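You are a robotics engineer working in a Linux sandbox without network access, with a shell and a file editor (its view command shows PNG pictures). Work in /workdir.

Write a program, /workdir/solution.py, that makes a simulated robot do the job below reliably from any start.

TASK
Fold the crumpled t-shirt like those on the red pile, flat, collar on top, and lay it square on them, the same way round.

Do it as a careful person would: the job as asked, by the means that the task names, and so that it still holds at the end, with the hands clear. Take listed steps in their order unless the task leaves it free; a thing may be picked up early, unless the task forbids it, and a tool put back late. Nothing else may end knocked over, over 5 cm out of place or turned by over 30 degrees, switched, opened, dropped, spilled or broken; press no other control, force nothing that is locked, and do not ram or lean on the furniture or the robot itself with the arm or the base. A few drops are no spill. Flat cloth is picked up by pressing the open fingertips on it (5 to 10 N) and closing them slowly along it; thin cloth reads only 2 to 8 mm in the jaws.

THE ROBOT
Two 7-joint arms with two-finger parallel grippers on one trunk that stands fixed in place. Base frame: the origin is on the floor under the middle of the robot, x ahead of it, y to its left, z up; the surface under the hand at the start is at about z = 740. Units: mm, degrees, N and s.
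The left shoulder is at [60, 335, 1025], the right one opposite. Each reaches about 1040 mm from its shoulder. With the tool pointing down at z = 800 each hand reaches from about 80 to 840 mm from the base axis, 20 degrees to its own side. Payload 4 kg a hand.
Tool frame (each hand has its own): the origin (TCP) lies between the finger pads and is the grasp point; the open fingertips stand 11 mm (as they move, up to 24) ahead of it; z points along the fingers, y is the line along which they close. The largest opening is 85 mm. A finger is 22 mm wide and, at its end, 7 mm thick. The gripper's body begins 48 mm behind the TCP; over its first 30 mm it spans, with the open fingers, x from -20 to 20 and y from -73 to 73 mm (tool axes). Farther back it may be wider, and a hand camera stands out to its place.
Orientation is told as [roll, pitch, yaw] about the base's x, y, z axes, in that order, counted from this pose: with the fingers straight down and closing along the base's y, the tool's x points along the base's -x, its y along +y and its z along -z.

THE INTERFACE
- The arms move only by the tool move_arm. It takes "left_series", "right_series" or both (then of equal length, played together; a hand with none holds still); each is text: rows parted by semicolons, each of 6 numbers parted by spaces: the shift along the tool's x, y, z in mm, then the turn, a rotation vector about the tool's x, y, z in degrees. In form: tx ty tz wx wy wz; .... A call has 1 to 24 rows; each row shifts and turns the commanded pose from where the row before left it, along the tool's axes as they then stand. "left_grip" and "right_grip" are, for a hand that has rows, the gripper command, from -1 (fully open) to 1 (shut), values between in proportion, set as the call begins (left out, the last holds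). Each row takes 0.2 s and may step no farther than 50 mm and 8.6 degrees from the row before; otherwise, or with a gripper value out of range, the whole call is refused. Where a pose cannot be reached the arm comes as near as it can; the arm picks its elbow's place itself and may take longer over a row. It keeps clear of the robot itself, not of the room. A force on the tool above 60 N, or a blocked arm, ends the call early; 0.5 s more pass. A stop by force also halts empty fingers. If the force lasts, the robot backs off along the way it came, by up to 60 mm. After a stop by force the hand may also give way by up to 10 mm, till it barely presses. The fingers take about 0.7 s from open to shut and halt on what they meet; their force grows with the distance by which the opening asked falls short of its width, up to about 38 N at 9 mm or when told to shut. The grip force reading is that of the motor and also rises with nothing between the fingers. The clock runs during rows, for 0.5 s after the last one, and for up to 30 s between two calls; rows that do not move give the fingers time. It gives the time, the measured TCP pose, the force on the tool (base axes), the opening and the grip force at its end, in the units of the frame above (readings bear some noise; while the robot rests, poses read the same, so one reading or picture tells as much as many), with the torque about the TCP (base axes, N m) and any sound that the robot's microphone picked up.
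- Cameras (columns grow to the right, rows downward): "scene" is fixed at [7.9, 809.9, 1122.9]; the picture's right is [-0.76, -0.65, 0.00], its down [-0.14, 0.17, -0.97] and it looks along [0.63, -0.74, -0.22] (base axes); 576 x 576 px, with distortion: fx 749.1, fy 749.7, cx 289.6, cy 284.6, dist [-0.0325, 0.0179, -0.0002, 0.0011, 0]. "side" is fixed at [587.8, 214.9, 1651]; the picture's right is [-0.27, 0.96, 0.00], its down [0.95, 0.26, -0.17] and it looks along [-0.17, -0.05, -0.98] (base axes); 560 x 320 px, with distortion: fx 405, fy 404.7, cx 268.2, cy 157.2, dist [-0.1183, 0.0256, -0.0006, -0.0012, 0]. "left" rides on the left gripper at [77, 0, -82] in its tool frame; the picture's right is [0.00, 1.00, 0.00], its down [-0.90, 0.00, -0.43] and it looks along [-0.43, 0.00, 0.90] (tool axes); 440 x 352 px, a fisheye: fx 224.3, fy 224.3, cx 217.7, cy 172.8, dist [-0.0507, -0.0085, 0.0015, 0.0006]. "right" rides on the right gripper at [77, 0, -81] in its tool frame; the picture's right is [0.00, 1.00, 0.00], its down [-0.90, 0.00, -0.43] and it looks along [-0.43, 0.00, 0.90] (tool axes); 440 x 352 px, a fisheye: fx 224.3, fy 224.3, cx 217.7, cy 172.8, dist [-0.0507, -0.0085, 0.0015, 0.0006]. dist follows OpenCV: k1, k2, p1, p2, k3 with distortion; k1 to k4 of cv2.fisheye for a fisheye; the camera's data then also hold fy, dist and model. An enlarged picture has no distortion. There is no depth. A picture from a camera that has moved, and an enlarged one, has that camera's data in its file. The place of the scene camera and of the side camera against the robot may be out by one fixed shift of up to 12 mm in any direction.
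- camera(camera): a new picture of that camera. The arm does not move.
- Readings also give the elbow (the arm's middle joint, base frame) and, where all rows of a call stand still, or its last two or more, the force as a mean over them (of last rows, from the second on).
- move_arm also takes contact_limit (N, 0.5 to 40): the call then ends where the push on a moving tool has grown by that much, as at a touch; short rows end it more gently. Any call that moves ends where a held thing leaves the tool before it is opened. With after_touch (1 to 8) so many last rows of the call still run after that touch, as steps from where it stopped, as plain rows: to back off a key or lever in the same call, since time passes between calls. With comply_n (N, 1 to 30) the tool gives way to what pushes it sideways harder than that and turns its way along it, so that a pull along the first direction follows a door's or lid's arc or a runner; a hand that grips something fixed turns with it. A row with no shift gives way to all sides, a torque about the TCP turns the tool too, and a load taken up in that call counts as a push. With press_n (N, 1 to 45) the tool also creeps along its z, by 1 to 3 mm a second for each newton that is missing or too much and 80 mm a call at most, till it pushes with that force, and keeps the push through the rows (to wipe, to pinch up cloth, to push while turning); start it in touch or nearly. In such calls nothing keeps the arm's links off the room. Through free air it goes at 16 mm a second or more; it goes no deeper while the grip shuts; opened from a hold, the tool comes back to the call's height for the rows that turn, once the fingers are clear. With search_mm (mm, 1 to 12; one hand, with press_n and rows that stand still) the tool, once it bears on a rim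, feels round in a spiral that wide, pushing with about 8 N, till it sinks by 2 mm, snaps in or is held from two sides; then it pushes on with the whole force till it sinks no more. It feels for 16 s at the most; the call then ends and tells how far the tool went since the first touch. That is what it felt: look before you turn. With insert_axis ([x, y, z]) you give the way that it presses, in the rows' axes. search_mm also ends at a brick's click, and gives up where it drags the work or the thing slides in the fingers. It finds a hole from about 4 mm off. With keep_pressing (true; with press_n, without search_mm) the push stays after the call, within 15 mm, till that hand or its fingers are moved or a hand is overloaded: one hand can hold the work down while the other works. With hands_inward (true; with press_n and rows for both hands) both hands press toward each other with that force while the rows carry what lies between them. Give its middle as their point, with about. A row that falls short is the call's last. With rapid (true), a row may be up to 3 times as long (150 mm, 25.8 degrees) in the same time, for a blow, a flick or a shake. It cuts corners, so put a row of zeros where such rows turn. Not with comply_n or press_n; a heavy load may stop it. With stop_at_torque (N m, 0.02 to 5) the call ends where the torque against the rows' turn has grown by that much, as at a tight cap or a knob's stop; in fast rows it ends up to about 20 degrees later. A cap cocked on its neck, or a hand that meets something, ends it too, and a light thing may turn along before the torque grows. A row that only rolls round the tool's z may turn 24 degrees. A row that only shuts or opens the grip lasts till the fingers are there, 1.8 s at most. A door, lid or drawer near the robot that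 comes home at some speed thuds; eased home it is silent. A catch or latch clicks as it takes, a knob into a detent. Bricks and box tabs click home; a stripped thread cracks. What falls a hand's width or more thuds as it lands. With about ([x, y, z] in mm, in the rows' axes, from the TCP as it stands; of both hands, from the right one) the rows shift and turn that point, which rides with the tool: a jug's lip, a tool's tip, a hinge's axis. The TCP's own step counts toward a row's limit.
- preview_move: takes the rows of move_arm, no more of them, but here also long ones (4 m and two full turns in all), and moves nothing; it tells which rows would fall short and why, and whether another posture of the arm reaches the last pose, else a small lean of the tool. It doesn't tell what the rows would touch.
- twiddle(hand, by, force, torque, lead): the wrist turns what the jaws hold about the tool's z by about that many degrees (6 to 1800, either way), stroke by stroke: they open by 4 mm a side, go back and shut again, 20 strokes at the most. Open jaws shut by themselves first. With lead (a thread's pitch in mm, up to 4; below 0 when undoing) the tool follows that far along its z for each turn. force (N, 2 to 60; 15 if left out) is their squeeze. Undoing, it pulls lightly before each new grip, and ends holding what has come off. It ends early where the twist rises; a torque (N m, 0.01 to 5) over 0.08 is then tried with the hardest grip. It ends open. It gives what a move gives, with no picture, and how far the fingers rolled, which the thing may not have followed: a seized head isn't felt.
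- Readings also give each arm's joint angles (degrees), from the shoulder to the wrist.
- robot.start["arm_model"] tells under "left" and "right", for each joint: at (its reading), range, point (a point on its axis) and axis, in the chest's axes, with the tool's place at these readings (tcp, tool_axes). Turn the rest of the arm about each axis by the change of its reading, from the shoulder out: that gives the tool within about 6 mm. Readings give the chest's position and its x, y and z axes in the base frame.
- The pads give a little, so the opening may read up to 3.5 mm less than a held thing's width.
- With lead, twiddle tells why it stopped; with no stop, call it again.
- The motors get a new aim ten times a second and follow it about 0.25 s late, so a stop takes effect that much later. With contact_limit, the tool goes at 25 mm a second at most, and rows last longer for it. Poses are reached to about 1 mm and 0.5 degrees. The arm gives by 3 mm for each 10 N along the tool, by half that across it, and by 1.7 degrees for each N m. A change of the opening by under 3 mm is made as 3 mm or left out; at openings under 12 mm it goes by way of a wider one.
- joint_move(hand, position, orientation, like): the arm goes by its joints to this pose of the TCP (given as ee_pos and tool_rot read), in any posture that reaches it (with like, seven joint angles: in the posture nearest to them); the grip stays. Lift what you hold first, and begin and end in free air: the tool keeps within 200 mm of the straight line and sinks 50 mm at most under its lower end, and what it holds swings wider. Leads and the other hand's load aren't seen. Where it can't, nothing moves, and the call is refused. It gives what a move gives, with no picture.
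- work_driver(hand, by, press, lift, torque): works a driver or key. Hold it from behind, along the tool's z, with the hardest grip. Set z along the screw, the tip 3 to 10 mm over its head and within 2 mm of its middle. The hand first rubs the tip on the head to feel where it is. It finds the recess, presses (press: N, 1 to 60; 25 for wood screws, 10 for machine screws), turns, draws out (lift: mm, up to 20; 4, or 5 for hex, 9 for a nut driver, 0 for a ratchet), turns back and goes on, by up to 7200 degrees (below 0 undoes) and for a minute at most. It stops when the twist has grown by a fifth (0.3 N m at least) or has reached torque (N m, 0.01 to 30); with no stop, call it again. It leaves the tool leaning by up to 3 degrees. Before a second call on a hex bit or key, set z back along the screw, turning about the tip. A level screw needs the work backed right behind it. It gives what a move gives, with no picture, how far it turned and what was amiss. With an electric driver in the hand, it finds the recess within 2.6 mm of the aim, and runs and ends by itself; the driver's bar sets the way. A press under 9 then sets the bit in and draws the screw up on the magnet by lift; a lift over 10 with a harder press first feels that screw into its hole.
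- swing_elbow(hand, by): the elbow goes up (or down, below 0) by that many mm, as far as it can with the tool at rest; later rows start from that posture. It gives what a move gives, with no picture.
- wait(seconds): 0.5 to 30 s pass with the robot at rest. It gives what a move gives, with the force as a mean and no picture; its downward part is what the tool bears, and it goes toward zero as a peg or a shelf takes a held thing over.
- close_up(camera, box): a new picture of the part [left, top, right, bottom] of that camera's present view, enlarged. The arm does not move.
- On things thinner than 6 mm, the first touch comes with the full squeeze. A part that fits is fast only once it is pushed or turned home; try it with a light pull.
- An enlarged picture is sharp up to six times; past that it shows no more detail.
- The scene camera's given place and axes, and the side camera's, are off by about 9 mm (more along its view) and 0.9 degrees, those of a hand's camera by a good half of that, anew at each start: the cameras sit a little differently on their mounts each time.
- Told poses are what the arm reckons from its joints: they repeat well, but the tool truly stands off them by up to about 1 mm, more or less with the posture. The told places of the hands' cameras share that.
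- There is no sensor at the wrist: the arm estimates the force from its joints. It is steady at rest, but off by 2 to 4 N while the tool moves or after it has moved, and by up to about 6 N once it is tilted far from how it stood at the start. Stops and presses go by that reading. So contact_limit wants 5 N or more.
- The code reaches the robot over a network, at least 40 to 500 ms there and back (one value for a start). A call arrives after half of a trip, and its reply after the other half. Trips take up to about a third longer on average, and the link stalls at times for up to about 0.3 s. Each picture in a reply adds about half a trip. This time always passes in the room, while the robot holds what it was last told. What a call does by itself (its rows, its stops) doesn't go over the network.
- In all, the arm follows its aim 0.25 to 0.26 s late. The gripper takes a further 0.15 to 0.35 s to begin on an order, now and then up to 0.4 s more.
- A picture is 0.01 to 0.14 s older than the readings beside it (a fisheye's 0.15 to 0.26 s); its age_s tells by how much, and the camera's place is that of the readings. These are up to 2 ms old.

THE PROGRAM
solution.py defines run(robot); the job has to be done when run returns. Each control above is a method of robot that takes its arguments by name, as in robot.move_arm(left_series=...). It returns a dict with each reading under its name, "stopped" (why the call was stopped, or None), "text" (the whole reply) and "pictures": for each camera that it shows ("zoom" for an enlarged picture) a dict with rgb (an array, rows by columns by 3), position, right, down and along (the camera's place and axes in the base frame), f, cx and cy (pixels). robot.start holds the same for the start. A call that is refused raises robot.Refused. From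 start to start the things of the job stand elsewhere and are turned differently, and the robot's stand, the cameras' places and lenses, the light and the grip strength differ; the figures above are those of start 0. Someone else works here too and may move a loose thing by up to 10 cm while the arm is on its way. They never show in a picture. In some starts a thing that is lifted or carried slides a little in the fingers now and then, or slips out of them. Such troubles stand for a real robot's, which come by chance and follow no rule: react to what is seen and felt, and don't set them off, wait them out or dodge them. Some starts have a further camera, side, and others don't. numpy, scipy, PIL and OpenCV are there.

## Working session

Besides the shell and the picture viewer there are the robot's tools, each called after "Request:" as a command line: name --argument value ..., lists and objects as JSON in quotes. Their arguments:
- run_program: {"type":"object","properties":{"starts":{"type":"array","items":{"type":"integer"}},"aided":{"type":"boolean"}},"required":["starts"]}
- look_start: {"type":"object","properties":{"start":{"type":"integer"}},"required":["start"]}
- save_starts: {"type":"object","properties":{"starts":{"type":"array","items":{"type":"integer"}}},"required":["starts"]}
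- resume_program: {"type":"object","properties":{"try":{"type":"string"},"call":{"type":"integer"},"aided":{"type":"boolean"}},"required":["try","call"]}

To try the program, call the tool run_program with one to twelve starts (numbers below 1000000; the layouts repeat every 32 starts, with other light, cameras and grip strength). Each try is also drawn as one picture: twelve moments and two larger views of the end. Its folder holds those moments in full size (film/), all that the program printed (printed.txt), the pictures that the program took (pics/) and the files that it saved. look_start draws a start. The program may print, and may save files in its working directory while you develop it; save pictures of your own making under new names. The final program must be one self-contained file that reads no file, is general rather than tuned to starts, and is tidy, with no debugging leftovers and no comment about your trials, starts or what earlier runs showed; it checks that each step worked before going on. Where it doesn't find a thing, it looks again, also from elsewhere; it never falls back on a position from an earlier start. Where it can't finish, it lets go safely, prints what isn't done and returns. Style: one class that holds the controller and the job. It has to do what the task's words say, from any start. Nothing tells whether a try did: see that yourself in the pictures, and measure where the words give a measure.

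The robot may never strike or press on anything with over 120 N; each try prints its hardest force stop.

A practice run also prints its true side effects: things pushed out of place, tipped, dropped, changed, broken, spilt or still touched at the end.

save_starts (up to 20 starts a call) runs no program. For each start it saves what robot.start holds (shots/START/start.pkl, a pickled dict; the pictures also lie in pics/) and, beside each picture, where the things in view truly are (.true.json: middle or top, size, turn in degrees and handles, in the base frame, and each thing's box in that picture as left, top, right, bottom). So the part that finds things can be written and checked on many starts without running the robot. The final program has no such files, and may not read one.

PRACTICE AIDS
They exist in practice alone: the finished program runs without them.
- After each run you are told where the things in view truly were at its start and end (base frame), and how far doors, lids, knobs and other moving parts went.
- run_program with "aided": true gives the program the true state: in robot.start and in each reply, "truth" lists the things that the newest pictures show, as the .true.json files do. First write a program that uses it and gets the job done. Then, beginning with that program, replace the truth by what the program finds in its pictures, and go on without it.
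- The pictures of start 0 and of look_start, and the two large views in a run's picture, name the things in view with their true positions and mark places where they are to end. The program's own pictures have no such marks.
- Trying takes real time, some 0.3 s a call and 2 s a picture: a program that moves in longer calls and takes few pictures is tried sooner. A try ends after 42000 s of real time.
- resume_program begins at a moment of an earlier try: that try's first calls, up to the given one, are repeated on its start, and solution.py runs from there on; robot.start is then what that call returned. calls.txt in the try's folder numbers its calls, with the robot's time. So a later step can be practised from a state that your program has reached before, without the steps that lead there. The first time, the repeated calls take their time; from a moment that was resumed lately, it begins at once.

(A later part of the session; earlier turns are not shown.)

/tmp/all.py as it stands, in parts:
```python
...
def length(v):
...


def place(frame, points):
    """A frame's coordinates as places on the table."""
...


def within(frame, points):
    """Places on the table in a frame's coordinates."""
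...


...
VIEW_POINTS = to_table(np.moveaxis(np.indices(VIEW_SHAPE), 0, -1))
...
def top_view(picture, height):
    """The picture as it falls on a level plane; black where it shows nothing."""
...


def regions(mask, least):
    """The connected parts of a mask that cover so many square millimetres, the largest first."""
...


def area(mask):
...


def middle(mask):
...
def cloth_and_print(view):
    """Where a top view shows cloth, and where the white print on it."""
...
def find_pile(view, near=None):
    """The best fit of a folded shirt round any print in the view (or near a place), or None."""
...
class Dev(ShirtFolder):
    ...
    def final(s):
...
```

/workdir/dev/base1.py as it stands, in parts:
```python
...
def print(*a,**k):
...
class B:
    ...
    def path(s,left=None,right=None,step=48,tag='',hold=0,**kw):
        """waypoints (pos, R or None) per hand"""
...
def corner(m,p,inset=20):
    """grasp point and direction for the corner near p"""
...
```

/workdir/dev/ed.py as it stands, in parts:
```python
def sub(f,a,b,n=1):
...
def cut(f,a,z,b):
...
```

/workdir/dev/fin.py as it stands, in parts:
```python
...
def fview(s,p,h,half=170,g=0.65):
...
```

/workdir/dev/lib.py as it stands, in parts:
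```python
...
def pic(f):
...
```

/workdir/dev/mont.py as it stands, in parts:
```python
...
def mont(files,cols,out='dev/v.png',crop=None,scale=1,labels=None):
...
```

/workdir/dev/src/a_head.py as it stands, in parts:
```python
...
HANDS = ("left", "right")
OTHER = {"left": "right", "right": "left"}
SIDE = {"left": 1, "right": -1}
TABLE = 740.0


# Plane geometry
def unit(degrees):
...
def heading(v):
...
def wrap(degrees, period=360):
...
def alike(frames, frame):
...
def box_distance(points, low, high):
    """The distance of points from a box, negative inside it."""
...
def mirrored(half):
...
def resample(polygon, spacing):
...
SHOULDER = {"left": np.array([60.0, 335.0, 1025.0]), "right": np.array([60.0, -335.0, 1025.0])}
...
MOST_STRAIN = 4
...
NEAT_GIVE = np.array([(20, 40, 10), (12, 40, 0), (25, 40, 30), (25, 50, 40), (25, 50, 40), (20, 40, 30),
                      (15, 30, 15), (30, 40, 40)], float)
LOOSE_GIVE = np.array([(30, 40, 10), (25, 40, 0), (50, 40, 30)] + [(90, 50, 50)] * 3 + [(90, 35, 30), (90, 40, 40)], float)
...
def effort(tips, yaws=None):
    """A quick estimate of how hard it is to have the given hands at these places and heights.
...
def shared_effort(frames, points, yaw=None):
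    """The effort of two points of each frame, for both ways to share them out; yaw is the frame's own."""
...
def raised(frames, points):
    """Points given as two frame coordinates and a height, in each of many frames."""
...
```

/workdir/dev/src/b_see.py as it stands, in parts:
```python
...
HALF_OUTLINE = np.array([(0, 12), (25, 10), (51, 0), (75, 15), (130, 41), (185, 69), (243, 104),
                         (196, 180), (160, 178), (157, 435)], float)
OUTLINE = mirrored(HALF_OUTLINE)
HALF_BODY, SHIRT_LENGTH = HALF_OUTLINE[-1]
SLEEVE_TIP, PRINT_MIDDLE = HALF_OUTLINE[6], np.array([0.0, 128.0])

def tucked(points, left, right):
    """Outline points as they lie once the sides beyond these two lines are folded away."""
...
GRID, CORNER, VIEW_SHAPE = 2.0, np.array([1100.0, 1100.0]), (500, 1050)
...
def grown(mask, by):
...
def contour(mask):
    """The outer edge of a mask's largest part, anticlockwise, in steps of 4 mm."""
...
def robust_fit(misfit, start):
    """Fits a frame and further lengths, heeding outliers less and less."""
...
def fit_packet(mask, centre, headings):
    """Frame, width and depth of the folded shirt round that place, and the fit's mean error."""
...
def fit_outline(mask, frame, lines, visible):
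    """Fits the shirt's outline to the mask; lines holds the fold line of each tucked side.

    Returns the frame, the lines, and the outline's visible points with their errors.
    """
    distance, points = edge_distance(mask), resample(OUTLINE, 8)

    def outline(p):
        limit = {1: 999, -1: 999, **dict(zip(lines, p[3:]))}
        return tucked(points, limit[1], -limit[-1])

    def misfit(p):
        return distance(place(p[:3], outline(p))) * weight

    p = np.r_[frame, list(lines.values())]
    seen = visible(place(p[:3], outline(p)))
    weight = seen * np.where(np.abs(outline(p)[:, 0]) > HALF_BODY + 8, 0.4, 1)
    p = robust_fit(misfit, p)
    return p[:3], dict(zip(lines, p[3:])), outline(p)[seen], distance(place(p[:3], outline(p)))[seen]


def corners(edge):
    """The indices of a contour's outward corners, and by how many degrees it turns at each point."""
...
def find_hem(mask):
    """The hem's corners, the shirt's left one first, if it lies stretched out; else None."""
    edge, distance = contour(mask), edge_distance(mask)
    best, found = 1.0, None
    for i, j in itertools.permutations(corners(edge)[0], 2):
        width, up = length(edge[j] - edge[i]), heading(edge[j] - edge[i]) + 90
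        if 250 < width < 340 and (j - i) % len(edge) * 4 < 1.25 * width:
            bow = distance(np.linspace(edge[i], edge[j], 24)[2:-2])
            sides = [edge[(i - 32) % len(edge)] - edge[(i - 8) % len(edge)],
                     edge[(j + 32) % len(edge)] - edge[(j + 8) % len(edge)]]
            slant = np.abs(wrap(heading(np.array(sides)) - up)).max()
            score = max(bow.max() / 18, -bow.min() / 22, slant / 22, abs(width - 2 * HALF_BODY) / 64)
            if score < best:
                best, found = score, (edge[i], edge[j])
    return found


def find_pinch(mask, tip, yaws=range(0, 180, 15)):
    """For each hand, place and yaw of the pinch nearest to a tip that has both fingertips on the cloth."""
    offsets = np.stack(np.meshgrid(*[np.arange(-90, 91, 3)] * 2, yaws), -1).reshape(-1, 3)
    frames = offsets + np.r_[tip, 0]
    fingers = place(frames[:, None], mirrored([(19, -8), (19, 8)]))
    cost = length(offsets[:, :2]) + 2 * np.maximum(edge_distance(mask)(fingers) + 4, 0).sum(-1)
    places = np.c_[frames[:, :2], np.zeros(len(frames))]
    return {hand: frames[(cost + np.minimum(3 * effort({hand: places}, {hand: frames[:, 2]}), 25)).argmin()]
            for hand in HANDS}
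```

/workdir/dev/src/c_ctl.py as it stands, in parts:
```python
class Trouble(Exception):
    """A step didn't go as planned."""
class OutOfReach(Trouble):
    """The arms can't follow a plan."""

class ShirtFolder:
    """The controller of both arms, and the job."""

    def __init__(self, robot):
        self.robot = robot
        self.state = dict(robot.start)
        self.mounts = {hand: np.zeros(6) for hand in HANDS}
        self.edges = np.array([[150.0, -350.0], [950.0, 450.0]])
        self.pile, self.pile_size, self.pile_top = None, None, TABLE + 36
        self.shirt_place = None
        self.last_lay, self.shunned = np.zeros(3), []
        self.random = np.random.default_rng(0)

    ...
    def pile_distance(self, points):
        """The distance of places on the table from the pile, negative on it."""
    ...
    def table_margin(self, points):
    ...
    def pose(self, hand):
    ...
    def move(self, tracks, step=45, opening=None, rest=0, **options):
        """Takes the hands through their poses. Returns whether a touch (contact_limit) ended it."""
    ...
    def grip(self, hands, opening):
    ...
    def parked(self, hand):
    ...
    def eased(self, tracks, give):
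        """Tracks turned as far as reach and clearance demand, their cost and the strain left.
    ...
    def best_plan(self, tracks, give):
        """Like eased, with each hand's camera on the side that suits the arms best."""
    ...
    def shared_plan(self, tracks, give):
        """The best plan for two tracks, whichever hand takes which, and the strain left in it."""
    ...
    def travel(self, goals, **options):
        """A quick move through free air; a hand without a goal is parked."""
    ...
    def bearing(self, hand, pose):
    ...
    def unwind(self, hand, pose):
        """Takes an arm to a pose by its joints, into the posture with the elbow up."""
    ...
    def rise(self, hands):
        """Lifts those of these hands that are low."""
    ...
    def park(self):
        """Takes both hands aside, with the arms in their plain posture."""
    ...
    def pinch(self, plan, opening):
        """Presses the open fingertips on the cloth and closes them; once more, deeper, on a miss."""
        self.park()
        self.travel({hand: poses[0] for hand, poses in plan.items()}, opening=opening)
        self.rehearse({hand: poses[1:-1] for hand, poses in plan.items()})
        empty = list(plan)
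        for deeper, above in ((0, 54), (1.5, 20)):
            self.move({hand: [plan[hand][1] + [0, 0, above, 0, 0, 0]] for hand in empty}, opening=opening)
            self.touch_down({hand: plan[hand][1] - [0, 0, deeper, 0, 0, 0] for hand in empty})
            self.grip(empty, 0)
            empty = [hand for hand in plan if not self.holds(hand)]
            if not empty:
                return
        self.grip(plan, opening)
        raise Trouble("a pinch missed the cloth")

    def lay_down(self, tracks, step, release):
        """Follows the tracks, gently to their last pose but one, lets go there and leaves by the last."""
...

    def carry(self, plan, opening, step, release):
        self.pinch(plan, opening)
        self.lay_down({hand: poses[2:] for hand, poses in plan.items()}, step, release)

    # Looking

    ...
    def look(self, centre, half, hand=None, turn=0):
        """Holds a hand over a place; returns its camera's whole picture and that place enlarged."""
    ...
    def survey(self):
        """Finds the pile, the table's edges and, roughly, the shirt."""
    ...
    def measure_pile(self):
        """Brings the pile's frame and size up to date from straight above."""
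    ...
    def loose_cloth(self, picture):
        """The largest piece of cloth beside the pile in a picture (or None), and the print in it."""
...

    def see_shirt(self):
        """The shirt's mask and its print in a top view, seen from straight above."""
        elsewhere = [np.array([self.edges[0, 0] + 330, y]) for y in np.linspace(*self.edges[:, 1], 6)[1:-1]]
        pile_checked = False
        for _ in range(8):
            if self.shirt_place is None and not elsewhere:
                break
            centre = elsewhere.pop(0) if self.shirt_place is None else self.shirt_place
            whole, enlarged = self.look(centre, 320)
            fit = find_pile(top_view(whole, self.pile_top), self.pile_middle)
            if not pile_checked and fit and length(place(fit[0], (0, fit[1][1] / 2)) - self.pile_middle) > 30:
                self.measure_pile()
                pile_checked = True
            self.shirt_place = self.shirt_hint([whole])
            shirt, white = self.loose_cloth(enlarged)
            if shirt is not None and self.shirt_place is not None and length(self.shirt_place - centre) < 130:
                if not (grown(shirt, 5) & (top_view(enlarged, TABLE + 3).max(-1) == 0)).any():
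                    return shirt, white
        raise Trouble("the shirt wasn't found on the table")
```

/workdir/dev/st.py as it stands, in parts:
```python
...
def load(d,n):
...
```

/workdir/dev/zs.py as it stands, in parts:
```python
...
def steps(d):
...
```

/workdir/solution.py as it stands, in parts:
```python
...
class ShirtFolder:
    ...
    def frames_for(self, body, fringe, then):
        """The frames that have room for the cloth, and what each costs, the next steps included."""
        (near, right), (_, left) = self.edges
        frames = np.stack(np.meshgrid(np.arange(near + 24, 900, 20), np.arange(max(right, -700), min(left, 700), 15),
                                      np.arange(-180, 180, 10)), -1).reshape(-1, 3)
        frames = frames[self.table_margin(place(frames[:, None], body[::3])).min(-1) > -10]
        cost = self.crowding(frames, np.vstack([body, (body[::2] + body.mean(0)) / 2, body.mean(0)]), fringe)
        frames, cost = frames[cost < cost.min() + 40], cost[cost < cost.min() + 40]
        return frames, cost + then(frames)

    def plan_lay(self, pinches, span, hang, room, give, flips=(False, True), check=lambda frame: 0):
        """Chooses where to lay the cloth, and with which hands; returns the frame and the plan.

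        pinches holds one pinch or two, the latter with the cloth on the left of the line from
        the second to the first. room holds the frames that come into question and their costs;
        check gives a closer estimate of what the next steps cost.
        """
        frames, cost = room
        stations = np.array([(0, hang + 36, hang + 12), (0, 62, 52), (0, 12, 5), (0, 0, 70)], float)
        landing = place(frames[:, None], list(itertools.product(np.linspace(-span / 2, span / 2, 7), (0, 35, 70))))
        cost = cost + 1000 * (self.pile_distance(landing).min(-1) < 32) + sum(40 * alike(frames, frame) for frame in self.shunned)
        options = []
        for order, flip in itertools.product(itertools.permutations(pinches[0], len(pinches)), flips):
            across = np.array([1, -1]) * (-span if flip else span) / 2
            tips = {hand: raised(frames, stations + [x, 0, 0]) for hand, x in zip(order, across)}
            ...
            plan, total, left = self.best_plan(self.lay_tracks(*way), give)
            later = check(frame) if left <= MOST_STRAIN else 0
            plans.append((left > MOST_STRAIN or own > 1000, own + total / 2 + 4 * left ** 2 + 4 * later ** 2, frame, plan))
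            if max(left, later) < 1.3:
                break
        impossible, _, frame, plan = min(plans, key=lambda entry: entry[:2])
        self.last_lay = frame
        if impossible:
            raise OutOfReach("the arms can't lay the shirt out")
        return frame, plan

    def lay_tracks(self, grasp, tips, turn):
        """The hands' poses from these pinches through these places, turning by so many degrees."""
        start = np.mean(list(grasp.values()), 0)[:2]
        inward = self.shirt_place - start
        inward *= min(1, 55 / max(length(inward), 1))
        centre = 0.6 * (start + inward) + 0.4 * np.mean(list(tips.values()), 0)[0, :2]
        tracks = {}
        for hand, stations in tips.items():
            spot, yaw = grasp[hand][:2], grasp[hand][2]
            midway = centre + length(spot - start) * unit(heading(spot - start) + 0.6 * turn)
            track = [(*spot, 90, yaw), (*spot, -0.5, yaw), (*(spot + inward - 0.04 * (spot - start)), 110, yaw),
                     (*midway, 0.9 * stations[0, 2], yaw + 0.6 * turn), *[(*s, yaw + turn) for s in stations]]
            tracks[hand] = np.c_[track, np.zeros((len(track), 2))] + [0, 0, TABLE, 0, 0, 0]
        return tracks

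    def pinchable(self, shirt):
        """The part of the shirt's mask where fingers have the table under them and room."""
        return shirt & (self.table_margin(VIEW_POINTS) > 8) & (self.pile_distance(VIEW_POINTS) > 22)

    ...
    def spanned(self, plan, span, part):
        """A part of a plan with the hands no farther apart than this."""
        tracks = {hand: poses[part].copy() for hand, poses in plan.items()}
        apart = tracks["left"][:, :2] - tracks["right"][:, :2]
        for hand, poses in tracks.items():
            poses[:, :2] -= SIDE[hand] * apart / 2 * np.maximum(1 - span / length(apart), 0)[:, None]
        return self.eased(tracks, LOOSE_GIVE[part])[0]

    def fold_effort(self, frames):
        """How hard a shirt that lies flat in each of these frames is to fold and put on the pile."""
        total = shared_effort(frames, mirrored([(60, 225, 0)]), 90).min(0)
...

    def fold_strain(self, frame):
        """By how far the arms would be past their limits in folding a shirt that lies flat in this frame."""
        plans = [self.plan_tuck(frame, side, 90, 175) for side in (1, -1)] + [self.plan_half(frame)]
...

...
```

View /workdir/dev/v.png

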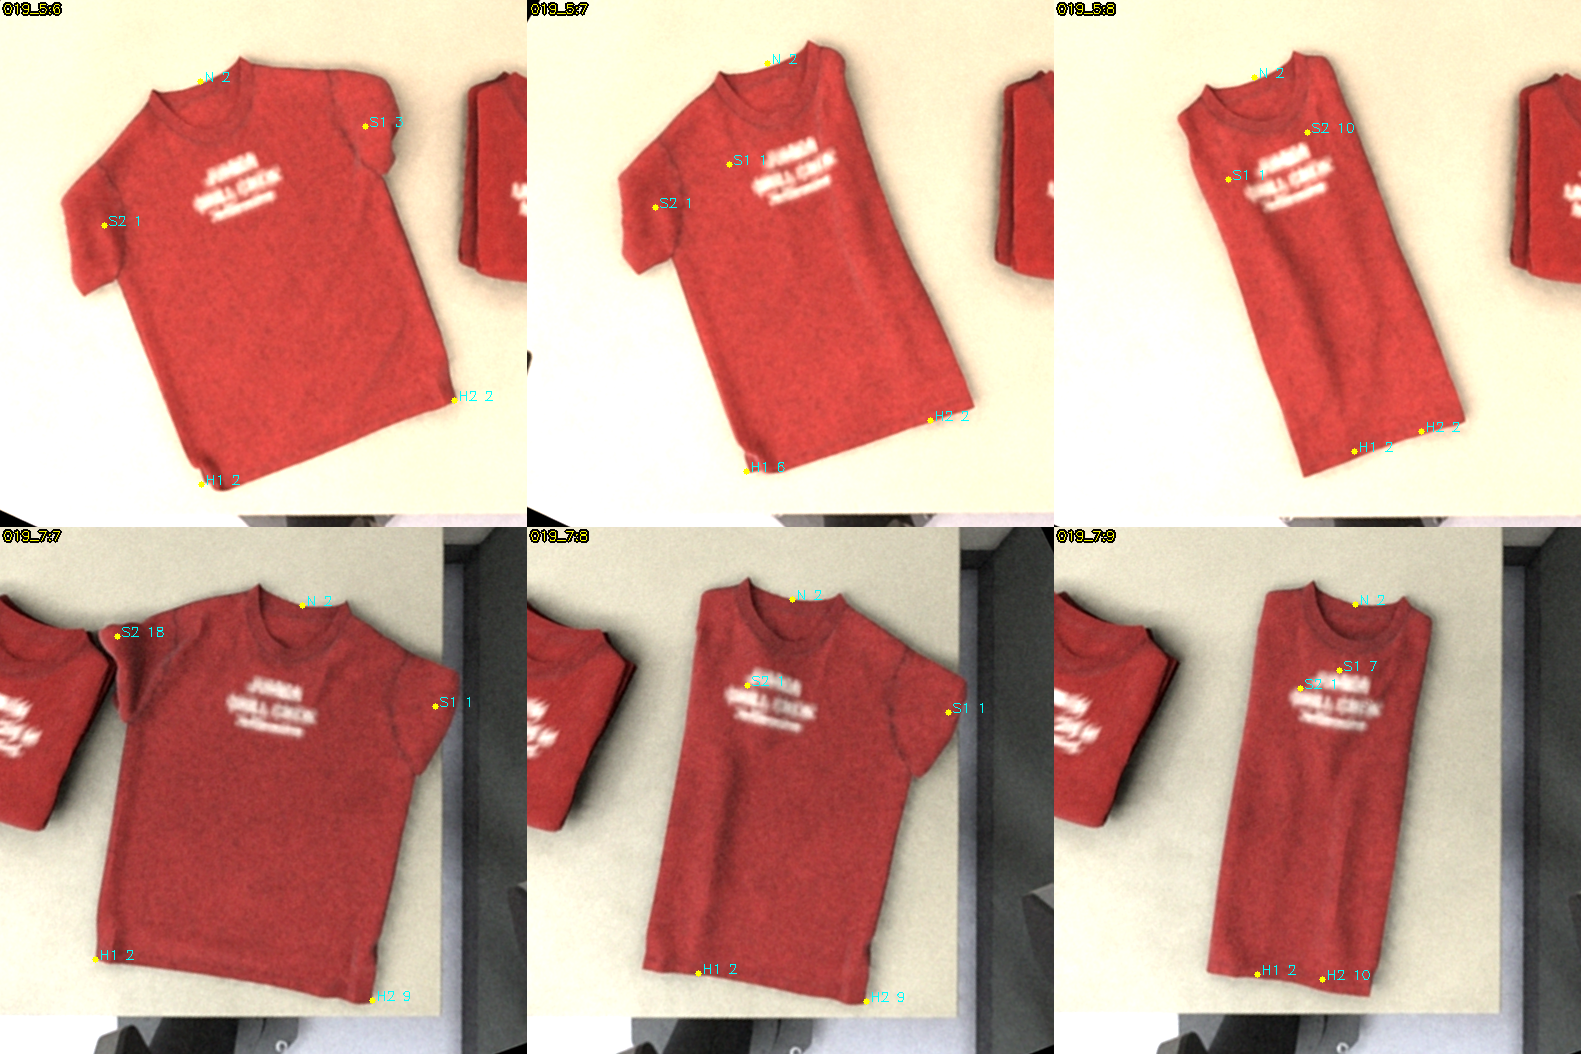

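```bash
cd /workdir; cat > /tmp/a.py <<'E'
import sys; sys.path.insert(0,'dev')
from fin import *
T=[]
for d,n in (('runs/019_start5','pics/038_zoom.png'),('runs/019_start7',None)):
    s=pickle.load(open(d+'/final.pkl','rb')); f=G(d+'/pics/*_zoom.png')[7]; print(f)
    p=pic(f); v=top_view(p,s['pile_top']); fr,size,e=find_pile(v,place(s['pile'],(0,110))); s2=dict(s,pile=fr,pile_size=size); T.append(fview(s2,p,s['pile_top']))
    for nm,vv,frame in (('pile',v,fr),('packet',top_view(s['shots'][0],s['pile_top']+12),s['pile'])):
        c,w=cloth_and_print(vv); m=regions(c,5000); m=min(m,key=lambda m:length(middle(m)-place(frame,(0,110)))); P=within(frame,VIEW_POINTS[m])
        print(nm,[(y,int(P[np.abs(P[:,1]-y)<2,0].min()),int(P[np.abs(P[:,1]-y)<2,0].max())) for y in (30,60,100,140,180,205)],P.min(0),P.max(0),within(frame,middle(w&m)),area(w&m))
mont(T,2,scale=1.2)
E
python3 /tmp/a.py
```

```text
runs/019_start5/pics/035_zoom.png
pile [(30, -88, 89), (60, -88, 87), (100, -89, 89), (140, -88, 86), (180, -86, 87), (205, -84, 77)] [-90.2   0.7] [ 89.9 220.2] [  0.1 124.9] 3196.0
packet [(30, -98, 98), (60, -104, 106), (100, -102, 101), (140, -99, 93), (180, -93, 86), (205, -89, 89)] [-105.     3.6] [107.2 235.5] [ -1.3 135.7] 3544.0
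runs/019_start7/pics/035_zoom.png
pile [(30, -90, 90), (60, -90, 90), (100, -91, 89), (140, -90, 88), (180, -89, 87), (205, -87, 84)] [-91.8   0.4] [ 91.8 224.6] [ -0.2 127.6] 3288.0
packet [(30, -107, 110), (60, -108, 109), (100, -108, 102), (140, -101, 96), (180, -97, 95), (205, -94, 93)] [-110.5    0.9] [111.  240.3] [ -7.8 128.2] 3804.0
```

View /workdir/dev/v.png

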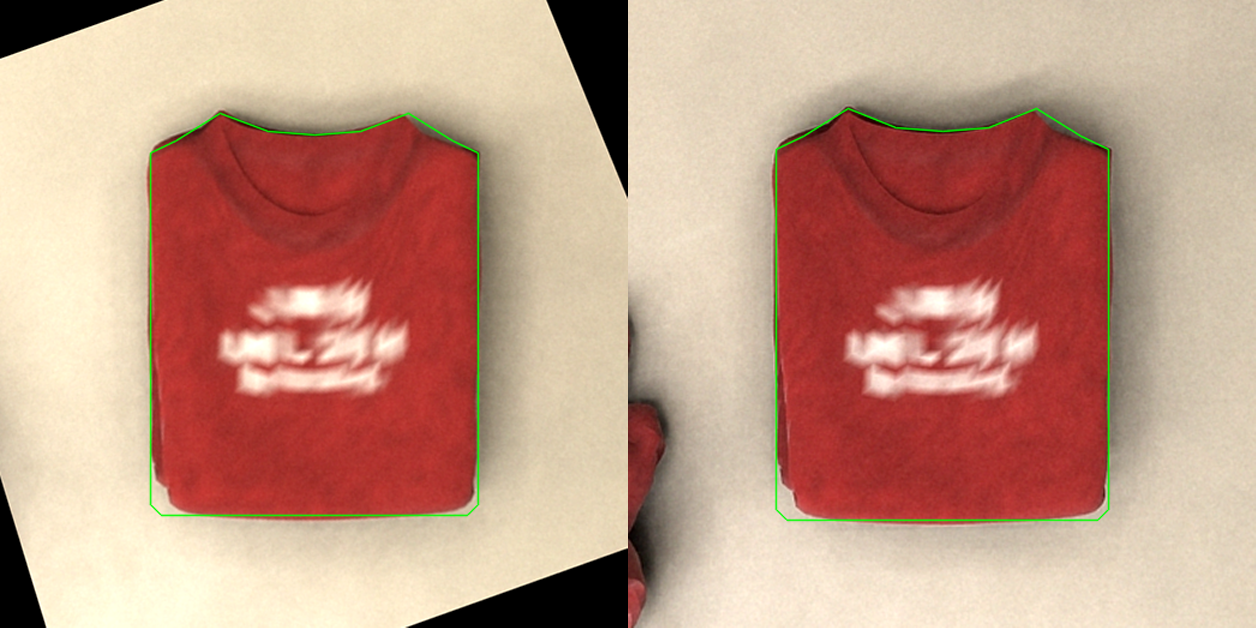

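```bash
cd /workdir; cp -r dev/src dev/src019; cat dev/ed.py; cat > dev/src/d_job.py <<'E'
    # Laying the shirt out. A lay ends with the hands at a frame's origin, moving along its
    # heading, with the cloth behind them.

    def crowding(self, frames, body, fringe):
        """How badly cloth lies in each frame: its body and its fringe, over an edge or by the pile."""
        total = 0
        for points, margin, scale in ((body, 22, 9), (fringe, 8, 35)):
            points = place(frames[:, None], points)
            for free in (self.table_margin(points), self.pile_distance(points) - 25):
                total = total + (np.maximum(margin - free, 0).max(-1) / scale) ** 2
        return total

    def frames_for(self, body, fringe, then):
        """The frames that have room for the cloth, and what each costs, the next steps included."""
        (near, right), (_, left) = self.edges
        frames = np.stack(np.meshgrid(np.arange(near + 24, 900, 20), np.arange(max(right, -700), min(left, 700), 15),
                                      np.arange(-180, 180, 10)), -1).reshape(-1, 3)
        frames = frames[self.table_margin(place(frames[:, None], body[::3])).min(-1) > -10]
        cost = self.crowding(frames, np.vstack([body, (body[::2] + body.mean(0)) / 2, body.mean(0)]), fringe)
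        frames, cost = frames[cost < cost.min() + 40], cost[cost < cost.min() + 40]
        return frames, cost + then(frames)

    def plan_lay(self, pinches, span, hang, room, give, flips=(False,), check=lambda frame: 0):
        """Chooses where to lay the cloth, and with which hands; returns the frame and the plan.

        pinches holds one pinch or two, the latter with the cloth on the left of the line from
        the second to the first. room holds the frames that come into question and their costs;
        check gives a closer estimate of the strain in the next steps.
        """
        frames, cost = room
        stations = np.array([(0, hang + 55, hang + 28), (0, 62, 52), (0, 12, 5), (0, 0, 70)], float)
        landing = place(frames[:, None], list(itertools.product(np.linspace(-span / 2, span / 2, 7), (0, 35, 70))))
        cost = cost + 1000 * (self.pile_distance(landing).min(-1) < 32)
        cost = cost + sum(40 * alike(frames, frame) for frame in self.shunned)
        options = []
        for order, flip in itertools.product(itertools.permutations(HANDS, len(pinches)), flips):
            across = np.array([1, -1]) * (-span if flip else span) / 2
            grasp = {hand: pinch[hand] for hand, pinch in zip(order, pinches) if hand in pinch}
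            tips = {hand: raised(frames, stations + [x, 0, 0]) for hand, x in zip(order, across)}
            if not grasp:
                continue
            turn = np.zeros(len(frames))
            if len(order) == 2:
                turn = (wrap(heading(tips["left"][:, 0] - tips["right"][:, 0]) - 90)
                        - wrap(heading(grasp["left"] - grasp["right"]) - 90))
            start = effort({hand: np.array([[*grasp[hand][:2], 0]]) for hand in order},
                           {hand: grasp[hand][2] for hand in order})
            total = cost + effort(tips)[:, :3].sum(-1) + 2 * start + (turn / 60) ** 2 + flip
            for _ in range(6):
                k = total.argmin()
                options.append((total[k], cost[k], frames[k], (grasp, {hand: tips[hand][k] for hand in order}, turn[k])))
                total = np.where(alike(frames, frames[k]), np.inf, total)
        plans = []
        for _, own, frame, way in sorted(options, key=lambda option: option[0])[:8]:
            plan, total, left = self.best_plan(self.lay_tracks(*way), give)
            later = check(frame) if left <= MOST_STRAIN else 0
            plans.append((left > MOST_STRAIN or own > 1000, own + total / 2 + 4 * left ** 2 + 4 * later ** 2, frame, plan))
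            if max(left, later) < 1.6:
                break
        impossible, _, frame, plan = min(plans, key=lambda entry: entry[:2])
        self.last_lay = frame
        if impossible:
            raise OutOfReach("the arms can't lay the shirt out")
        return frame, plan

    def lay_tracks(self, grasp, tips, turn):
        """The hands' poses from these pinches through these places, turning by so many degrees."""
        start = np.mean(list(grasp.values()), 0)[:2]
        inward = self.shirt_place - start
        inward *= min(1, 55 / max(length(inward), 1))
        centre = 0.6 * (start + inward) + 0.4 * np.mean(list(tips.values()), 0)[0, :2]
        tracks = {}
        for hand, stations in tips.items():
            spot, yaw = grasp[hand][:2], grasp[hand][2]
            floor, lift = (self.pile_top - TABLE, 350) if self.pile_distance(spot) < 0 else (0, 110)
            midway = centre + length(spot - start) * unit(heading(spot - start) + 0.6 * turn)
            track = [(*spot, floor + 90, yaw), (*spot, floor - 0.5, yaw), (*(spot + inward - 0.04 * (spot - start)), lift, yaw),
                     (*midway, stations[0, 2] - 10, yaw + 0.6 * turn), *[(*s, yaw + turn) for s in stations]]
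            tracks[hand] = np.c_[track, np.zeros((len(track), 2))] + [0, 0, TABLE, 0, 0, 0]
        return tracks

    def spanned(self, plan, span, part):
        """A part of a plan with the hands no farther apart than this."""
        tracks = {hand: poses[part].copy() for hand, poses in plan.items()}
        apart = tracks["left"][:, :2] - tracks["right"][:, :2]
        for hand, poses in tracks.items():
            poses[:, :2] -= SIDE[hand] * apart / 2 * np.maximum(1 - span / length(apart), 0)[:, None]
        return self.eased(tracks, LOOSE_GIVE[part])[0]

    def hang_and_lay(self, frame, plan):
        """Lifts the cloth with both hands, pulls it just taut between them and lays it out."""
        apart = length(plan["left"][:, :2] - plan["right"][:, :2])
        span = min(0.95 * apart[1], apart[4])
        self.pinch(plan, 32)
        self.move(self.spanned(plan, span, slice(2, 5)), step=49)
        self.move({hand: poses[4:5] for hand, poses in plan.items()}, contact_limit=6)
        span = max(span, length(self.pose("left")[:2] - self.pose("right")[:2]) - 18)
        self.lay_down(self.spanned(plan, span, slice(4, None)), 49, 32)
        self.held, self.shirt_place = place(frame, mirrored([(span / 2, 12)])), place(frame, (0, 170))

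    def pinchable(self, shirt):
        """The part of the shirt's mask where fingers have the table under them and room."""
        return shirt & (self.table_margin(VIEW_POINTS) > 8) & (self.pile_distance(VIEW_POINTS) > 22)

    def draw_out(self, pinch, in_hand=False):
        """Hangs the shirt from one pinch and lays it as a strip, whose far end is one of its corners."""
        def then(frames):
            return 2 * shared_effort(frames, [(0, 20, 150), (0, 420, 150)]).min(0)

        body = resample(mirrored([(20, -10), (70, 200), (70, 440)]), 70)
        room = self.frames_for(body, mirrored([(110, 330), (60, 520)]), then)
        frame, plan = self.plan_lay([pinch], 0, 475, room, LOOSE_GIVE)
        if not in_hand:
            self.pinch(plan, 32)
        self.lay_down({hand: poses[4 if in_hand else 2:] for hand, poses in plan.items()}, 49, 32)
        self.held, self.shirt_place = place(frame, [(1, 0), (-1, 0)]), place(frame, (0, 230))

    def take_back(self):
        """Draws the shirt off the pile."""
        self.shirt_place = place(self.pile, (0, 80))
        self.draw_out({hand: np.r_[self.shirt_place, self.bearing(hand, self.shirt_place)] for hand in HANDS})

    def spread(self, shirt, tips):
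        """Hangs the shirt from two tips and lays it out."""
        def then(frames):
            return 2 * shared_effort(frames, mirrored([(130, 310, 0)]), 0).min(0) + (frames[:, 2] / 45) ** 2

        pinches = [find_pinch(self.pinchable(shirt), tip) for tip in tips]
        if within(np.r_[tips[0], heading(tips[0] - tips[1]) - 90], self.shirt_place)[1] < 0:
            pinches.reverse()
        body = resample(mirrored([(235, -5), (160, 60), (150, 345)]), 70)
        room = self.frames_for(body, mirrored([(255, 0), (200, 150), (150, 400)]), then)
        self.hang_and_lay(*self.plan_lay(pinches, 460, 335, room, LOOSE_GIVE, flips=(False, True)))

    def fold_effort(self, frames):
        """How hard a shirt that lies flat in each of these frames is to fold and put on the pile."""
        total = shared_effort(frames, mirrored([(60, 225, 0)]), 90).min(0)
        for side in (1, -1):
            total += (shared_effort(frames, [(side * 100, down, 0) for down in (44, 410)], 0)
                      + shared_effort(frames, [(-side * 70, down, 180) for down in (44, 410)]) / 2).min(0)
        return total + (wrap(frames[:, 2] - self.pile[2]) / 40) ** 2

    def fold_strain(self, frame):
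        """By how far the arms would be past their limits in folding a shirt that lies flat in this frame."""
        plans = [self.plan_tuck(frame, side, 84, 175) for side in (1, -1)] + [self.plan_half(frame)]
        return max(left for _, left in plans)

    def lay_flat(self, shirt, tips, by_hem):
        """Hangs the shirt from its hem or its shoulders and lays it, the same side up, where it can be folded.

        tips holds the shirt's left corner and its right one. Returns the frame meant for the shirt.
        """
        sign, held, span, hang = (-1, SHIRT_LENGTH - 7, 310, 415) if by_hem else (1, 70, 350, 350)

        def collar(frames):
            return np.append(place(frames, (0, -sign * held)), frames[..., 2:] + 180 * by_hem, -1)

        pinches = [find_pinch(self.pinchable(shirt), tip, heading(tips[0] - tips[1])) for tip in tips[::sign]]
        body, sleeves = resample(tucked(OUTLINE, 160, -160), 60), mirrored(HALF_OUTLINE[5:8])
        room = self.frames_for(sign * (body - [0, held]), sign * (sleeves - [0, held]),
                               lambda frames: self.fold_effort(collar(frames)))
        frame, plan = self.plan_lay(pinches, span, hang, room, NEAT_GIVE, check=lambda frame: self.fold_strain(collar(frame)))
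        self.hang_and_lay(frame, plan)
        return collar(frame)

    def nearest_tips(self, shirt, points):
        edge = contour(self.pinchable(shirt))
        return edge[length(edge[:, None] - points).argmin(0)]

    def turn_over(self, shirt, frame):
        """Hangs the flat shirt from one side and lays it with its other face up; returns the frame meant for it."""
        choices = []
        for side in (1, -1):
            ends = (np.array([SLEEVE_TIP, HALF_OUTLINE[-1]]) * [side, 1])[::-side]
            tips = self.nearest_tips(shirt, place(frame, ends))
            cost = shared_effort(frame[None], np.c_[ends, [100, 100]]).min() + length(tips - place(frame, ends)).sum() / 40
            choices.append((cost, tips))
        pinches = [find_pinch(self.pinchable(shirt), tip) for tip in min(choices, key=lambda choice: choice[0])[1]]
        first, second = (pinch["left"][:2] for pinch in pinches)
        held = np.r_[(first + second) / 2, heading(first - second) - 90]

        def laid(points):
            return within(held, place(frame, points)) * [-1, 1] + [0, 12]

        def then(frames):
            left, right = np.swapaxes(raised(frames, np.c_[laid([(-130, 415), (130, 415)]), [0, 0]]), 0, 1)
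            up = heading(left - right) - 90
            return 2 * effort({"left": left, "right": right}, dict.fromkeys(HANDS, up)) + (wrap(up) / 50) ** 2

        room = self.frames_for(laid(resample(tucked(OUTLINE, 150, -150), 60)), laid(mirrored(HALF_OUTLINE[6:8])), then)
        goal, plan = self.plan_lay(pinches, length(first - second) + 10, 405, room, LOOSE_GIVE, flips=(True,))
        self.hang_and_lay(goal, plan)
        collar, hem = place(goal, laid([(0, 0), (0, SHIRT_LENGTH)]))
        return np.r_[collar, heading(collar - hem)]

E
cat > dev/src/e_job.py <<'E'
    # Opening the shirt out

    def fitted(self, shirt, frame, lines):
        """The shirt's frame and fold lines, and the errors along its body's outline."""
        def visible(points):
            return (self.table_margin(points) > 6) & (self.pile_distance(points) > 35)

        return fit_outline(shirt, frame, lines, visible)

    def fit_whole(self, shirt, hem, meant):
        """The frame of the shirt if it lies spread out (else None), and how far its outline is off."""
        guesses = [] if meant is None else [meant]
        if hem is not None:
            up = heading(hem[0] - hem[1]) - 90
            guesses.append(np.r_[hem.mean(0) + SHIRT_LENGTH * unit(up), up])
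        fits = [self.fitted(shirt, guess, {}) for guess in guesses]
        frame, _, errors = min(fits, key=lambda fit: fit[2].mean(), default=(None, None, [99]))
        return frame if np.percentile(errors, 70) < 16 else None, np.percentile(errors, 90)

    def sharpest_tip(self, shirt):
        edge = contour(self.pinchable(shirt))
        tips = np.c_[edge, np.full(len(edge), 100)]
        reach = np.minimum(*(effort({hand: tips}) for hand in HANDS))
        score = corners(edge)[1] + 0.4 * length(edge - middle(shirt)) - 8 * reach - 100 * (self.pile_distance(edge) < 35)
        return edge[score.argmax()]

    def far_tips(self, shirt):
        """The tip that hung lowest from the line last held, and the tip farthest from that."""
        edge = contour(self.pinchable(shirt))
        depth = length(edge[:, None] - np.linspace(*self.held, 12)).min(-1)
        sharp = 0.25 * corners(edge)[1]
        first = edge[(depth + sharp).argmax()]
        return first, edge[(length(edge - first) + sharp).argmax()]

    def outer_tips(self, shirt, frame):
        """The two tips that reach out farthest to the sides, well away from the hem: the sleeves."""
        edge = contour(self.pinchable(shirt))
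        across, down = within(frame, edge).T
        return [edge[(side * across - 0.5 * np.maximum(down, SLEEVE_TIP[1])).argmax()] for side in (1, -1)]

    def any_spot(self, shirt):
        spots = VIEW_POINTS[self.pinchable(shirt)]
        return spots[self.random.integers(len(spots))]

    def open_out(self):
        """Works on the shirt till it lies flat with its print up; returns its frame.

        Hung from any point, its lowest point is a corner. Hung from two corners in turn, it soon
        hangs from its sleeves, which frees the hem; hung from the hem, it frees the collar.
        """
        meant, after_hem = None, False
        flat_lays = spreads = setbacks = 0
        while setbacks < 6:
            shirt, white = self.see_shirt()
            on_table = area(self.pinchable(shirt)) > 12000
            hem = find_hem(shirt) if on_table else None
            frame, misfit = self.fit_whole(shirt, hem, meant) if on_table else (None, None)
            if frame is not None and area(white) > 2000:
                if max(misfit, abs(within(frame, middle(white))[0])) < 8 + 2 * flat_lays:
                    if self.fold_strain(frame) <= MOST_STRAIN:
                        return frame
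                    self.shunned.append(self.last_lay)
            by_hem = hem is not None and not after_hem and (frame is not None or spreads < 12)
            if area(shirt) < 72000 and spreads:
                spreads += 1
            try:
                if not on_table:
                    self.take_back()
                    meant, flat_lays, spreads = None, 0, 0
                elif setbacks >= 3 or flat_lays >= 8 or self.held is None or (spreads >= 6 and frame is None and not by_hem):
                    tip = (self.any_spot(shirt) if setbacks >= 2 else
                           self.sharpest_tip(shirt) if self.held is None else self.far_tips(shirt)[0])
                    self.draw_out(find_pinch(self.pinchable(shirt), tip))
                    meant, flat_lays, spreads = None, 0, 0
                elif frame is not None and area(white) < 400:
                    meant, by_hem = self.turn_over(shirt, frame), False
                elif by_hem or frame is not None:
                    tips = hem if by_hem else self.nearest_tips(shirt, place(frame, mirrored([SHOULDER_SEAM])))
                    meant, flat_lays = self.lay_flat(shirt, tips, by_hem), flat_lays + 1
                else:
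                    self.spread(shirt, self.far_tips(shirt) if meant is None else self.outer_tips(shirt, meant))
                    meant, spreads = None, spreads + 1
                after_hem, setbacks = by_hem and meant is not None, 0
            except Trouble as trouble:
                after_hem, setbacks = by_hem, setbacks + 1
                if self.recover(trouble):
                    meant, after_hem, spreads = None, False, 0
        raise Trouble("the shirt couldn't be laid flat")

    def recover(self, trouble):
        """Frees the hands after a step that failed. Returns whether cloth was laid down."""
        if isinstance(trouble, OutOfReach):
            self.shunned.append(self.last_lay)
        return self.let_go()

    def let_go(self):
        """Frees and parks both hands, laying down what they hold. Returns whether they held cloth."""
        holder = min(filter(self.holds, HANDS), default=None,
                     key=lambda hand: length(self.pose(hand)[:2] - SHOULDER[hand][:2]))
        self.grip([hand for hand in HANDS if hand != holder], 45)
        self.rise(HANDS)
        if holder:
            self.held = None
            with suppress(Trouble):
                high = np.array([self.edges[0, 0] + 300, SIDE[holder] * 300, TABLE + 480, 0, 15, 0], float)
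                self.unwind(OTHER[holder], self.parked(OTHER[holder]))
                self.unwind(holder, high)
                self.shirt_place = high[:2]
                self.draw_out({holder: high[[0, 1, 3]]}, in_hand=True)
            self.grip([holder], 45)
            self.rise([holder])
        with suppress(Trouble):
            self.park()
        return holder is not None

    # Folding

    def plan_tuck(self, frame, side, line, height):
        """A plan to lift the shirt along a line and lay it back so that the side beyond ends up under."""
        path = [(0, 90, 0), (0, -0.5, 0), (-0.8 * height, height, 0), (-0.95 * height, height - 5, 0),
                (-65, 55, 20), (-15, 20, 30), (20, 6, 30), (10, 70, 15)]
        tracks = [[(*place(frame, (side * (line + wider + out), down)), TABLE + up, frame[2], 0, -side * roll)
                   for out, up, roll in path] for wider, down in ((-self.taper, 44), (self.taper, SHIRT_LENGTH - 17))]
        give = np.array([(20, 40, 10), (15, 40, 0)] + [(15, 40, 30)] * 2 + [(15, 40, 20)] * 3 + [(30, 40, 40)], float)
        return self.shared_plan(tracks, give)

    def fold(self, plan, left, opening):
        if left > 2 * MOST_STRAIN:
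            raise OutOfReach("the arms can't reach the fold")
        self.pinch(plan, opening)
        self.lay_down({hand: poses[2:] for hand, poses in plan.items()}, 35, 24)

    def fold_sides(self, frame):
        """Tucks both sides under; returns the frame in the middle of the strip that is left.

        The first fold widens a little when the second is made, and both do when the strip is halved.
        """
        lines, half = {}, self.pile_size[0] / 2 - 4
        first = min((1, -1), key=lambda side: length(place(frame, (side * 150, 200)) - self.pile_middle))
        for side, height in ((first, 190), (-first, 165)):
            line = half - 0.5 * (lines[first] + 8 - half) if lines else half - 5
            self.fold(*self.plan_tuck(frame, side, line, height), 30)
            shirt, white = self.see_shirt()
            if area(white) < 2000:
                raise Trouble("the print isn't on top after a tuck")
            frame, lines, errors = self.fitted(shirt, np.r_[place(frame, (side * 15, 0)), frame[2]], {**lines, side: line + 4})
            if np.percentile(errors, 90) > 11 or abs(lines[side] - half) > 20:
                raise Trouble("a side didn't fold under neatly")
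        return np.r_[place(frame, ((lines[1] - lines[-1]) / 2, 0)), frame[2]]

    taper, grasp_x, grasp_opening = 0, 56, 50

    def plan_half(self, frame):
        """A plan to pick the strip up across its middle, which halves it, and lay it on the pile."""
        fold, top = self.pile_size[1] + 6, self.pile_top + 6
        goal = np.r_[place(self.pile, (0, -7)), frame[2] + wrap(self.pile[2] - frame[2])]
        path = [(frame, fold, TABLE + 90, 0), (frame, fold, TABLE - 1, 0), (frame, fold - 110, TABLE + 170, 0),
                (frame, fold - 150, top + 255, 0), (goal, -45, top + 250, 0), (goal, -45, top + 205, 0),
                (goal, fold - 80, top + 50, 20), (goal, fold - 14, top + 6, 35), (goal, fold + 10, top + 60, 25)]
        tracks = [[(*place(at, (side * self.grasp_x, down)), z, at[2] + 90, 0, -lean) for at, down, z, lean in path]
                  for side in (1, -1)]
        give = np.array([(20, 30, 10), (12, 30, 5), (15, 20, 30)] + [(15, 25, 40)] * 3
                        + [(12, 20, 25), (10, 15, 20), (30, 40, 40)], float)
        return self.shared_plan(tracks, give)

    def inspect(self):
        """How far the shirt on the pile is off in each respect, as shares of what may pass."""
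        picture = self.look(self.pile_middle, 230)[1]
        cloth = cloth_and_print(top_view(picture, self.pile_top + 15))[0]
        white = cloth_and_print(top_view(picture, self.pile_top + 30))[1] & (self.pile_distance(VIEW_POINTS) < 0)
        if area(white) < 2000:
            return {"its print isn't on top": np.inf}
        stack = max(regions(cloth, 0), key=lambda part: area(part & grown(white, 20)))
        edge, spots = within(self.pile, contour(stack)), within(self.pile, VIEW_POINTS[white])
        low, high, size = edge.min(0), edge.max(0), self.pile_size + 10
        frame, body, _ = fit_packet(stack, self.pile_middle, [self.pile[2]])
        beyond = box_distance(within(frame, contour(stack)), np.array([-body[0] / 2, 0]), body * [0.5, 1])
        return {"its size is off": np.abs(high - low - size).max() / 23,
                "its edges are off": np.abs([low + [size[0] / 2, 5], high - size * [0.5, 1] + [0, 5]]).max() / 20,
                "it isn't in the middle": np.abs(spots.mean(0) - PRINT_MIDDLE).max() / 18,
                "it lies askew": abs(wrap(frame[2] - self.pile[2])) / 7,
                "a part sticks out": beyond.max() / 13}

    def work(self):
        """Does the job, starting afresh where a fold fails. Returns what is still amiss, or None."""
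        self.survey()
        for _ in range(6):
            try:
                frame = self.fold_sides(self.open_out())
                self.measure_pile()
                self.fold(*self.plan_half(frame), self.grasp_opening)
                self.held, self.shirt_place = None, None
                amiss = ", ".join(flaw for flaw, share in self.inspect().items() if share > 1)
                if not amiss or self.pinches > MOST_PINCHES - 15:
                    break
            except Trouble as trouble:
                amiss, self.held = str(trouble), None
                self.recover(trouble)
        return amiss or None

E
python3 - <<'E'
import sys; sys.path.insert(0,'dev')
from ed import *
sub('b_see.py','''SLEEVE_TIP, PRINT_MIDDLE = HALF_OUTLINE[6], np.array([0.0, 128.0])''','''SHOULDER_SEAM, SLEEVE_TIP, PRINT_MIDDLE = np.array([165.0, 59.0]), HALF_OUTLINE[6], np.array([0.0, 124.0])''')
sub('b_see.py','''    Returns the frame, the lines, and the outline's visible points with their errors.''','''    Returns the frame, the lines, and the errors along the visible part of the body.''')
sub('b_see.py','''    seen = visible(place(p[:3], outline(p)))
    weight = seen * np.where(np.abs(outline(p)[:, 0]) > HALF_BODY + 8, 0.4, 1)
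    p = robust_fit(misfit, p)
    return p[:3], dict(zip(lines, p[3:])), outline(p)[seen], distance(place(p[:3], outline(p)))[seen]''','''    weight = visible(place(p[:3], outline(p))) * np.where(np.abs(outline(p)[:, 0]) > HALF_BODY + 8, 0.4, 1)
    p = robust_fit(misfit, p)
    return p[:3], dict(zip(lines, p[3:])), np.abs(misfit(p))[weight == 1]''')
sub('b_see.py','''score, (edge[i], edge[j])''','''score, edge[[i, j]]''')
sub('b_see.py','''def find_pinch(mask, tip, yaws=range(0, 180, 15)):
    """For each hand, place and yaw of the pinch nearest to a tip that has both fingertips on the cloth."""
    offsets = np.stack(np.meshgrid(*[np.arange(-90, 91, 3)] * 2, yaws), -1).reshape(-1, 3)''','''def find_pinch(mask, tip, yaw=None):
    """For each hand, place and yaw of the pinch nearest to a tip that has both fingertips on the cloth.

    A given yaw is preferred as long as the arm can follow it.
    """
    offsets = np.stack(np.meshgrid(*[np.arange(-90, 91, 3)] * 2, (yaw or 0) + np.arange(0, 180, 15)), -1).reshape(-1, 3)''')
sub('b_see.py','''    places = np.c_[frames[:, :2], np.zeros(len(frames))]
''','''    if yaw is not None:
        cost += 14 * np.abs(unit(frames[:, 2] - yaw)[:, 1])
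    places = np.c_[frames[:, :2], np.zeros(len(frames))]
''')
sub('b_see.py','np.minimum(3 * effort({hand: places}, {hand: frames[:, 2]}), 25)','np.minimum(3 * effort({hand: places}, {hand: frames[:, 2]}), 35)')
sub('a_head.py','TABLE = 740.0\n','TABLE = 740.0\nMOST_PINCHES = 60\n')
sub('c_ctl.py','''class ShirtFolder:''','''class OutOfTries(Exception):
    """The shirt has been handled so often that going on is of no use."""


class ShirtFolder:''')
sub('c_ctl.py','''        self.shirt_place = None
        self.last_lay''','''        self.shirt_place, self.held, self.pinches = None, None, 0
        self.last_lay''')
sub('c_ctl.py','''        self.park()
        self.travel({hand: poses[0] for hand, poses in plan.items()}, opening=opening)''','''        self.pinches += 1
        if self.pinches > MOST_PINCHES:
            raise OutOfTries("the shirt couldn't be folded")
        self.park()
        self.travel({hand: poses[0] for hand, poses in plan.items()}, opening=opening)''')
sub('c_ctl.py','''        for deeper, above in ((0, 54), (1.5, 20)):
            self.move({hand: [plan[hand][1] + [0, 0, above, 0, 0, 0]] for hand in empty}, opening=opening)''','''        for deeper, rise in ((0, -36), (1.5, 20)):
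            self.move({hand: [np.r_[plan[hand][1, :2], self.pose(hand)[2] + rise, plan[hand][1, 3:]]] for hand in empty},
                      opening=opening)''')
sub('c_ctl.py','''    def carry(self, plan, opening, step, release):
        self.pinch(plan, opening)
        self.lay_down({hand: poses[2:] for hand, poses in plan.items()}, step, release)

''','')
cut('c_ctl.py','    def see_shirt(self):','        elsewhere = [np.array([self.edges','''    def see_shirt(self):
        """The shirt's mask and its print in a top view, seen from straight above; empty if it isn't on the table."""
''')
sub('c_ctl.py','''            shirt, white = self.loose_cloth(enlarged)
            if shirt is not None and self.shirt_place is not None and length(self.shirt_place - centre) < 130:
                if not (grown(shirt, 5) & (top_view(enlarged, TABLE + 3).max(-1) == 0)).any():
                    return shirt, white
        raise Trouble("the shirt wasn't found on the table")''','''            if self.shirt_place is not None and length(self.shirt_place - centre) < 110:
                shirt, white = self.loose_cloth(enlarged)
                if shirt is None or (grown(shirt, 5) & (top_view(enlarged, TABLE + 3).max(-1) == 0)).any():
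                    return self.loose_cloth(whole)
                return shirt, white
        return np.zeros((2,) + VIEW_SHAPE, bool)
''')
E
sed -n '/def see_shirt/,$p' dev/src/c_ctl.py
```

```text
def sub(f,a,b,n=1):
    p='/workdir/dev/src/'+f+'.py'; s=open(p).read(); assert s.count(a)>=1,(f,a); assert n is None or s.count(a)==n,(f,a,s.count(a)); open(p,'w').write(s.replace(a,b))
def cut(f,a,z,b):
    p='/workdir/dev/src/'+f+'.py'; s=open(p).read(); i=s.index(a); j=s.index(z,i+1) if z else len(s); open(p,'w').write(s[:i]+b+s[j:])
    def see_shirt(self):
        """The shirt's mask and its print in a top view, seen from straight above."""
        elsewhere = [np.array([self.edges[0, 0] + 330, y]) for y in np.linspace(*self.edges[:, 1], 6)[1:-1]]
        pile_checked = False
        for _ in range(8):
            if self.shirt_place is None and not elsewhere:
                break
            centre = elsewhere.pop(0) if self.shirt_place is None else self.shirt_place
            whole, enlarged = self.look(centre, 320)
            fit = find_pile(top_view(whole, self.pile_top), self.pile_middle)
            if not pile_checked and fit and length(place(fit[0], (0, fit[1][1] / 2)) - self.pile_middle) > 30:
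                self.measure_pile()
                pile_checked = True
            self.shirt_place = self.shirt_hint([whole])
            shirt, white = self.loose_cloth(enlarged)
            if shirt is not None and self.shirt_place is not None and length(self.shirt_place - centre) < 130:
                if not (grown(shirt, 5) & (top_view(enlarged, TABLE + 3).max(-1) == 0)).any():
                    return shirt, white
        raise Trouble("the shirt wasn't found on the table")
Traceback (most recent call last):
  File "<stdin>", line 3, in <module>
  File "/workdir/dev/ed.py", line 2, in sub
    p='/workdir/dev/src/'+f+'.py'; s=open(p).read(); assert s.count(a)>=1,(f,a); assert n is None or s.count(a)==n,(f,a,s.count(a)); open(p,'w').write(s.replace(a,b))
                                     ~~~~^^^
FileNotFoundError: [Errno 2] No such file or directory: '/workdir/dev/src/b_see.py.py'
```

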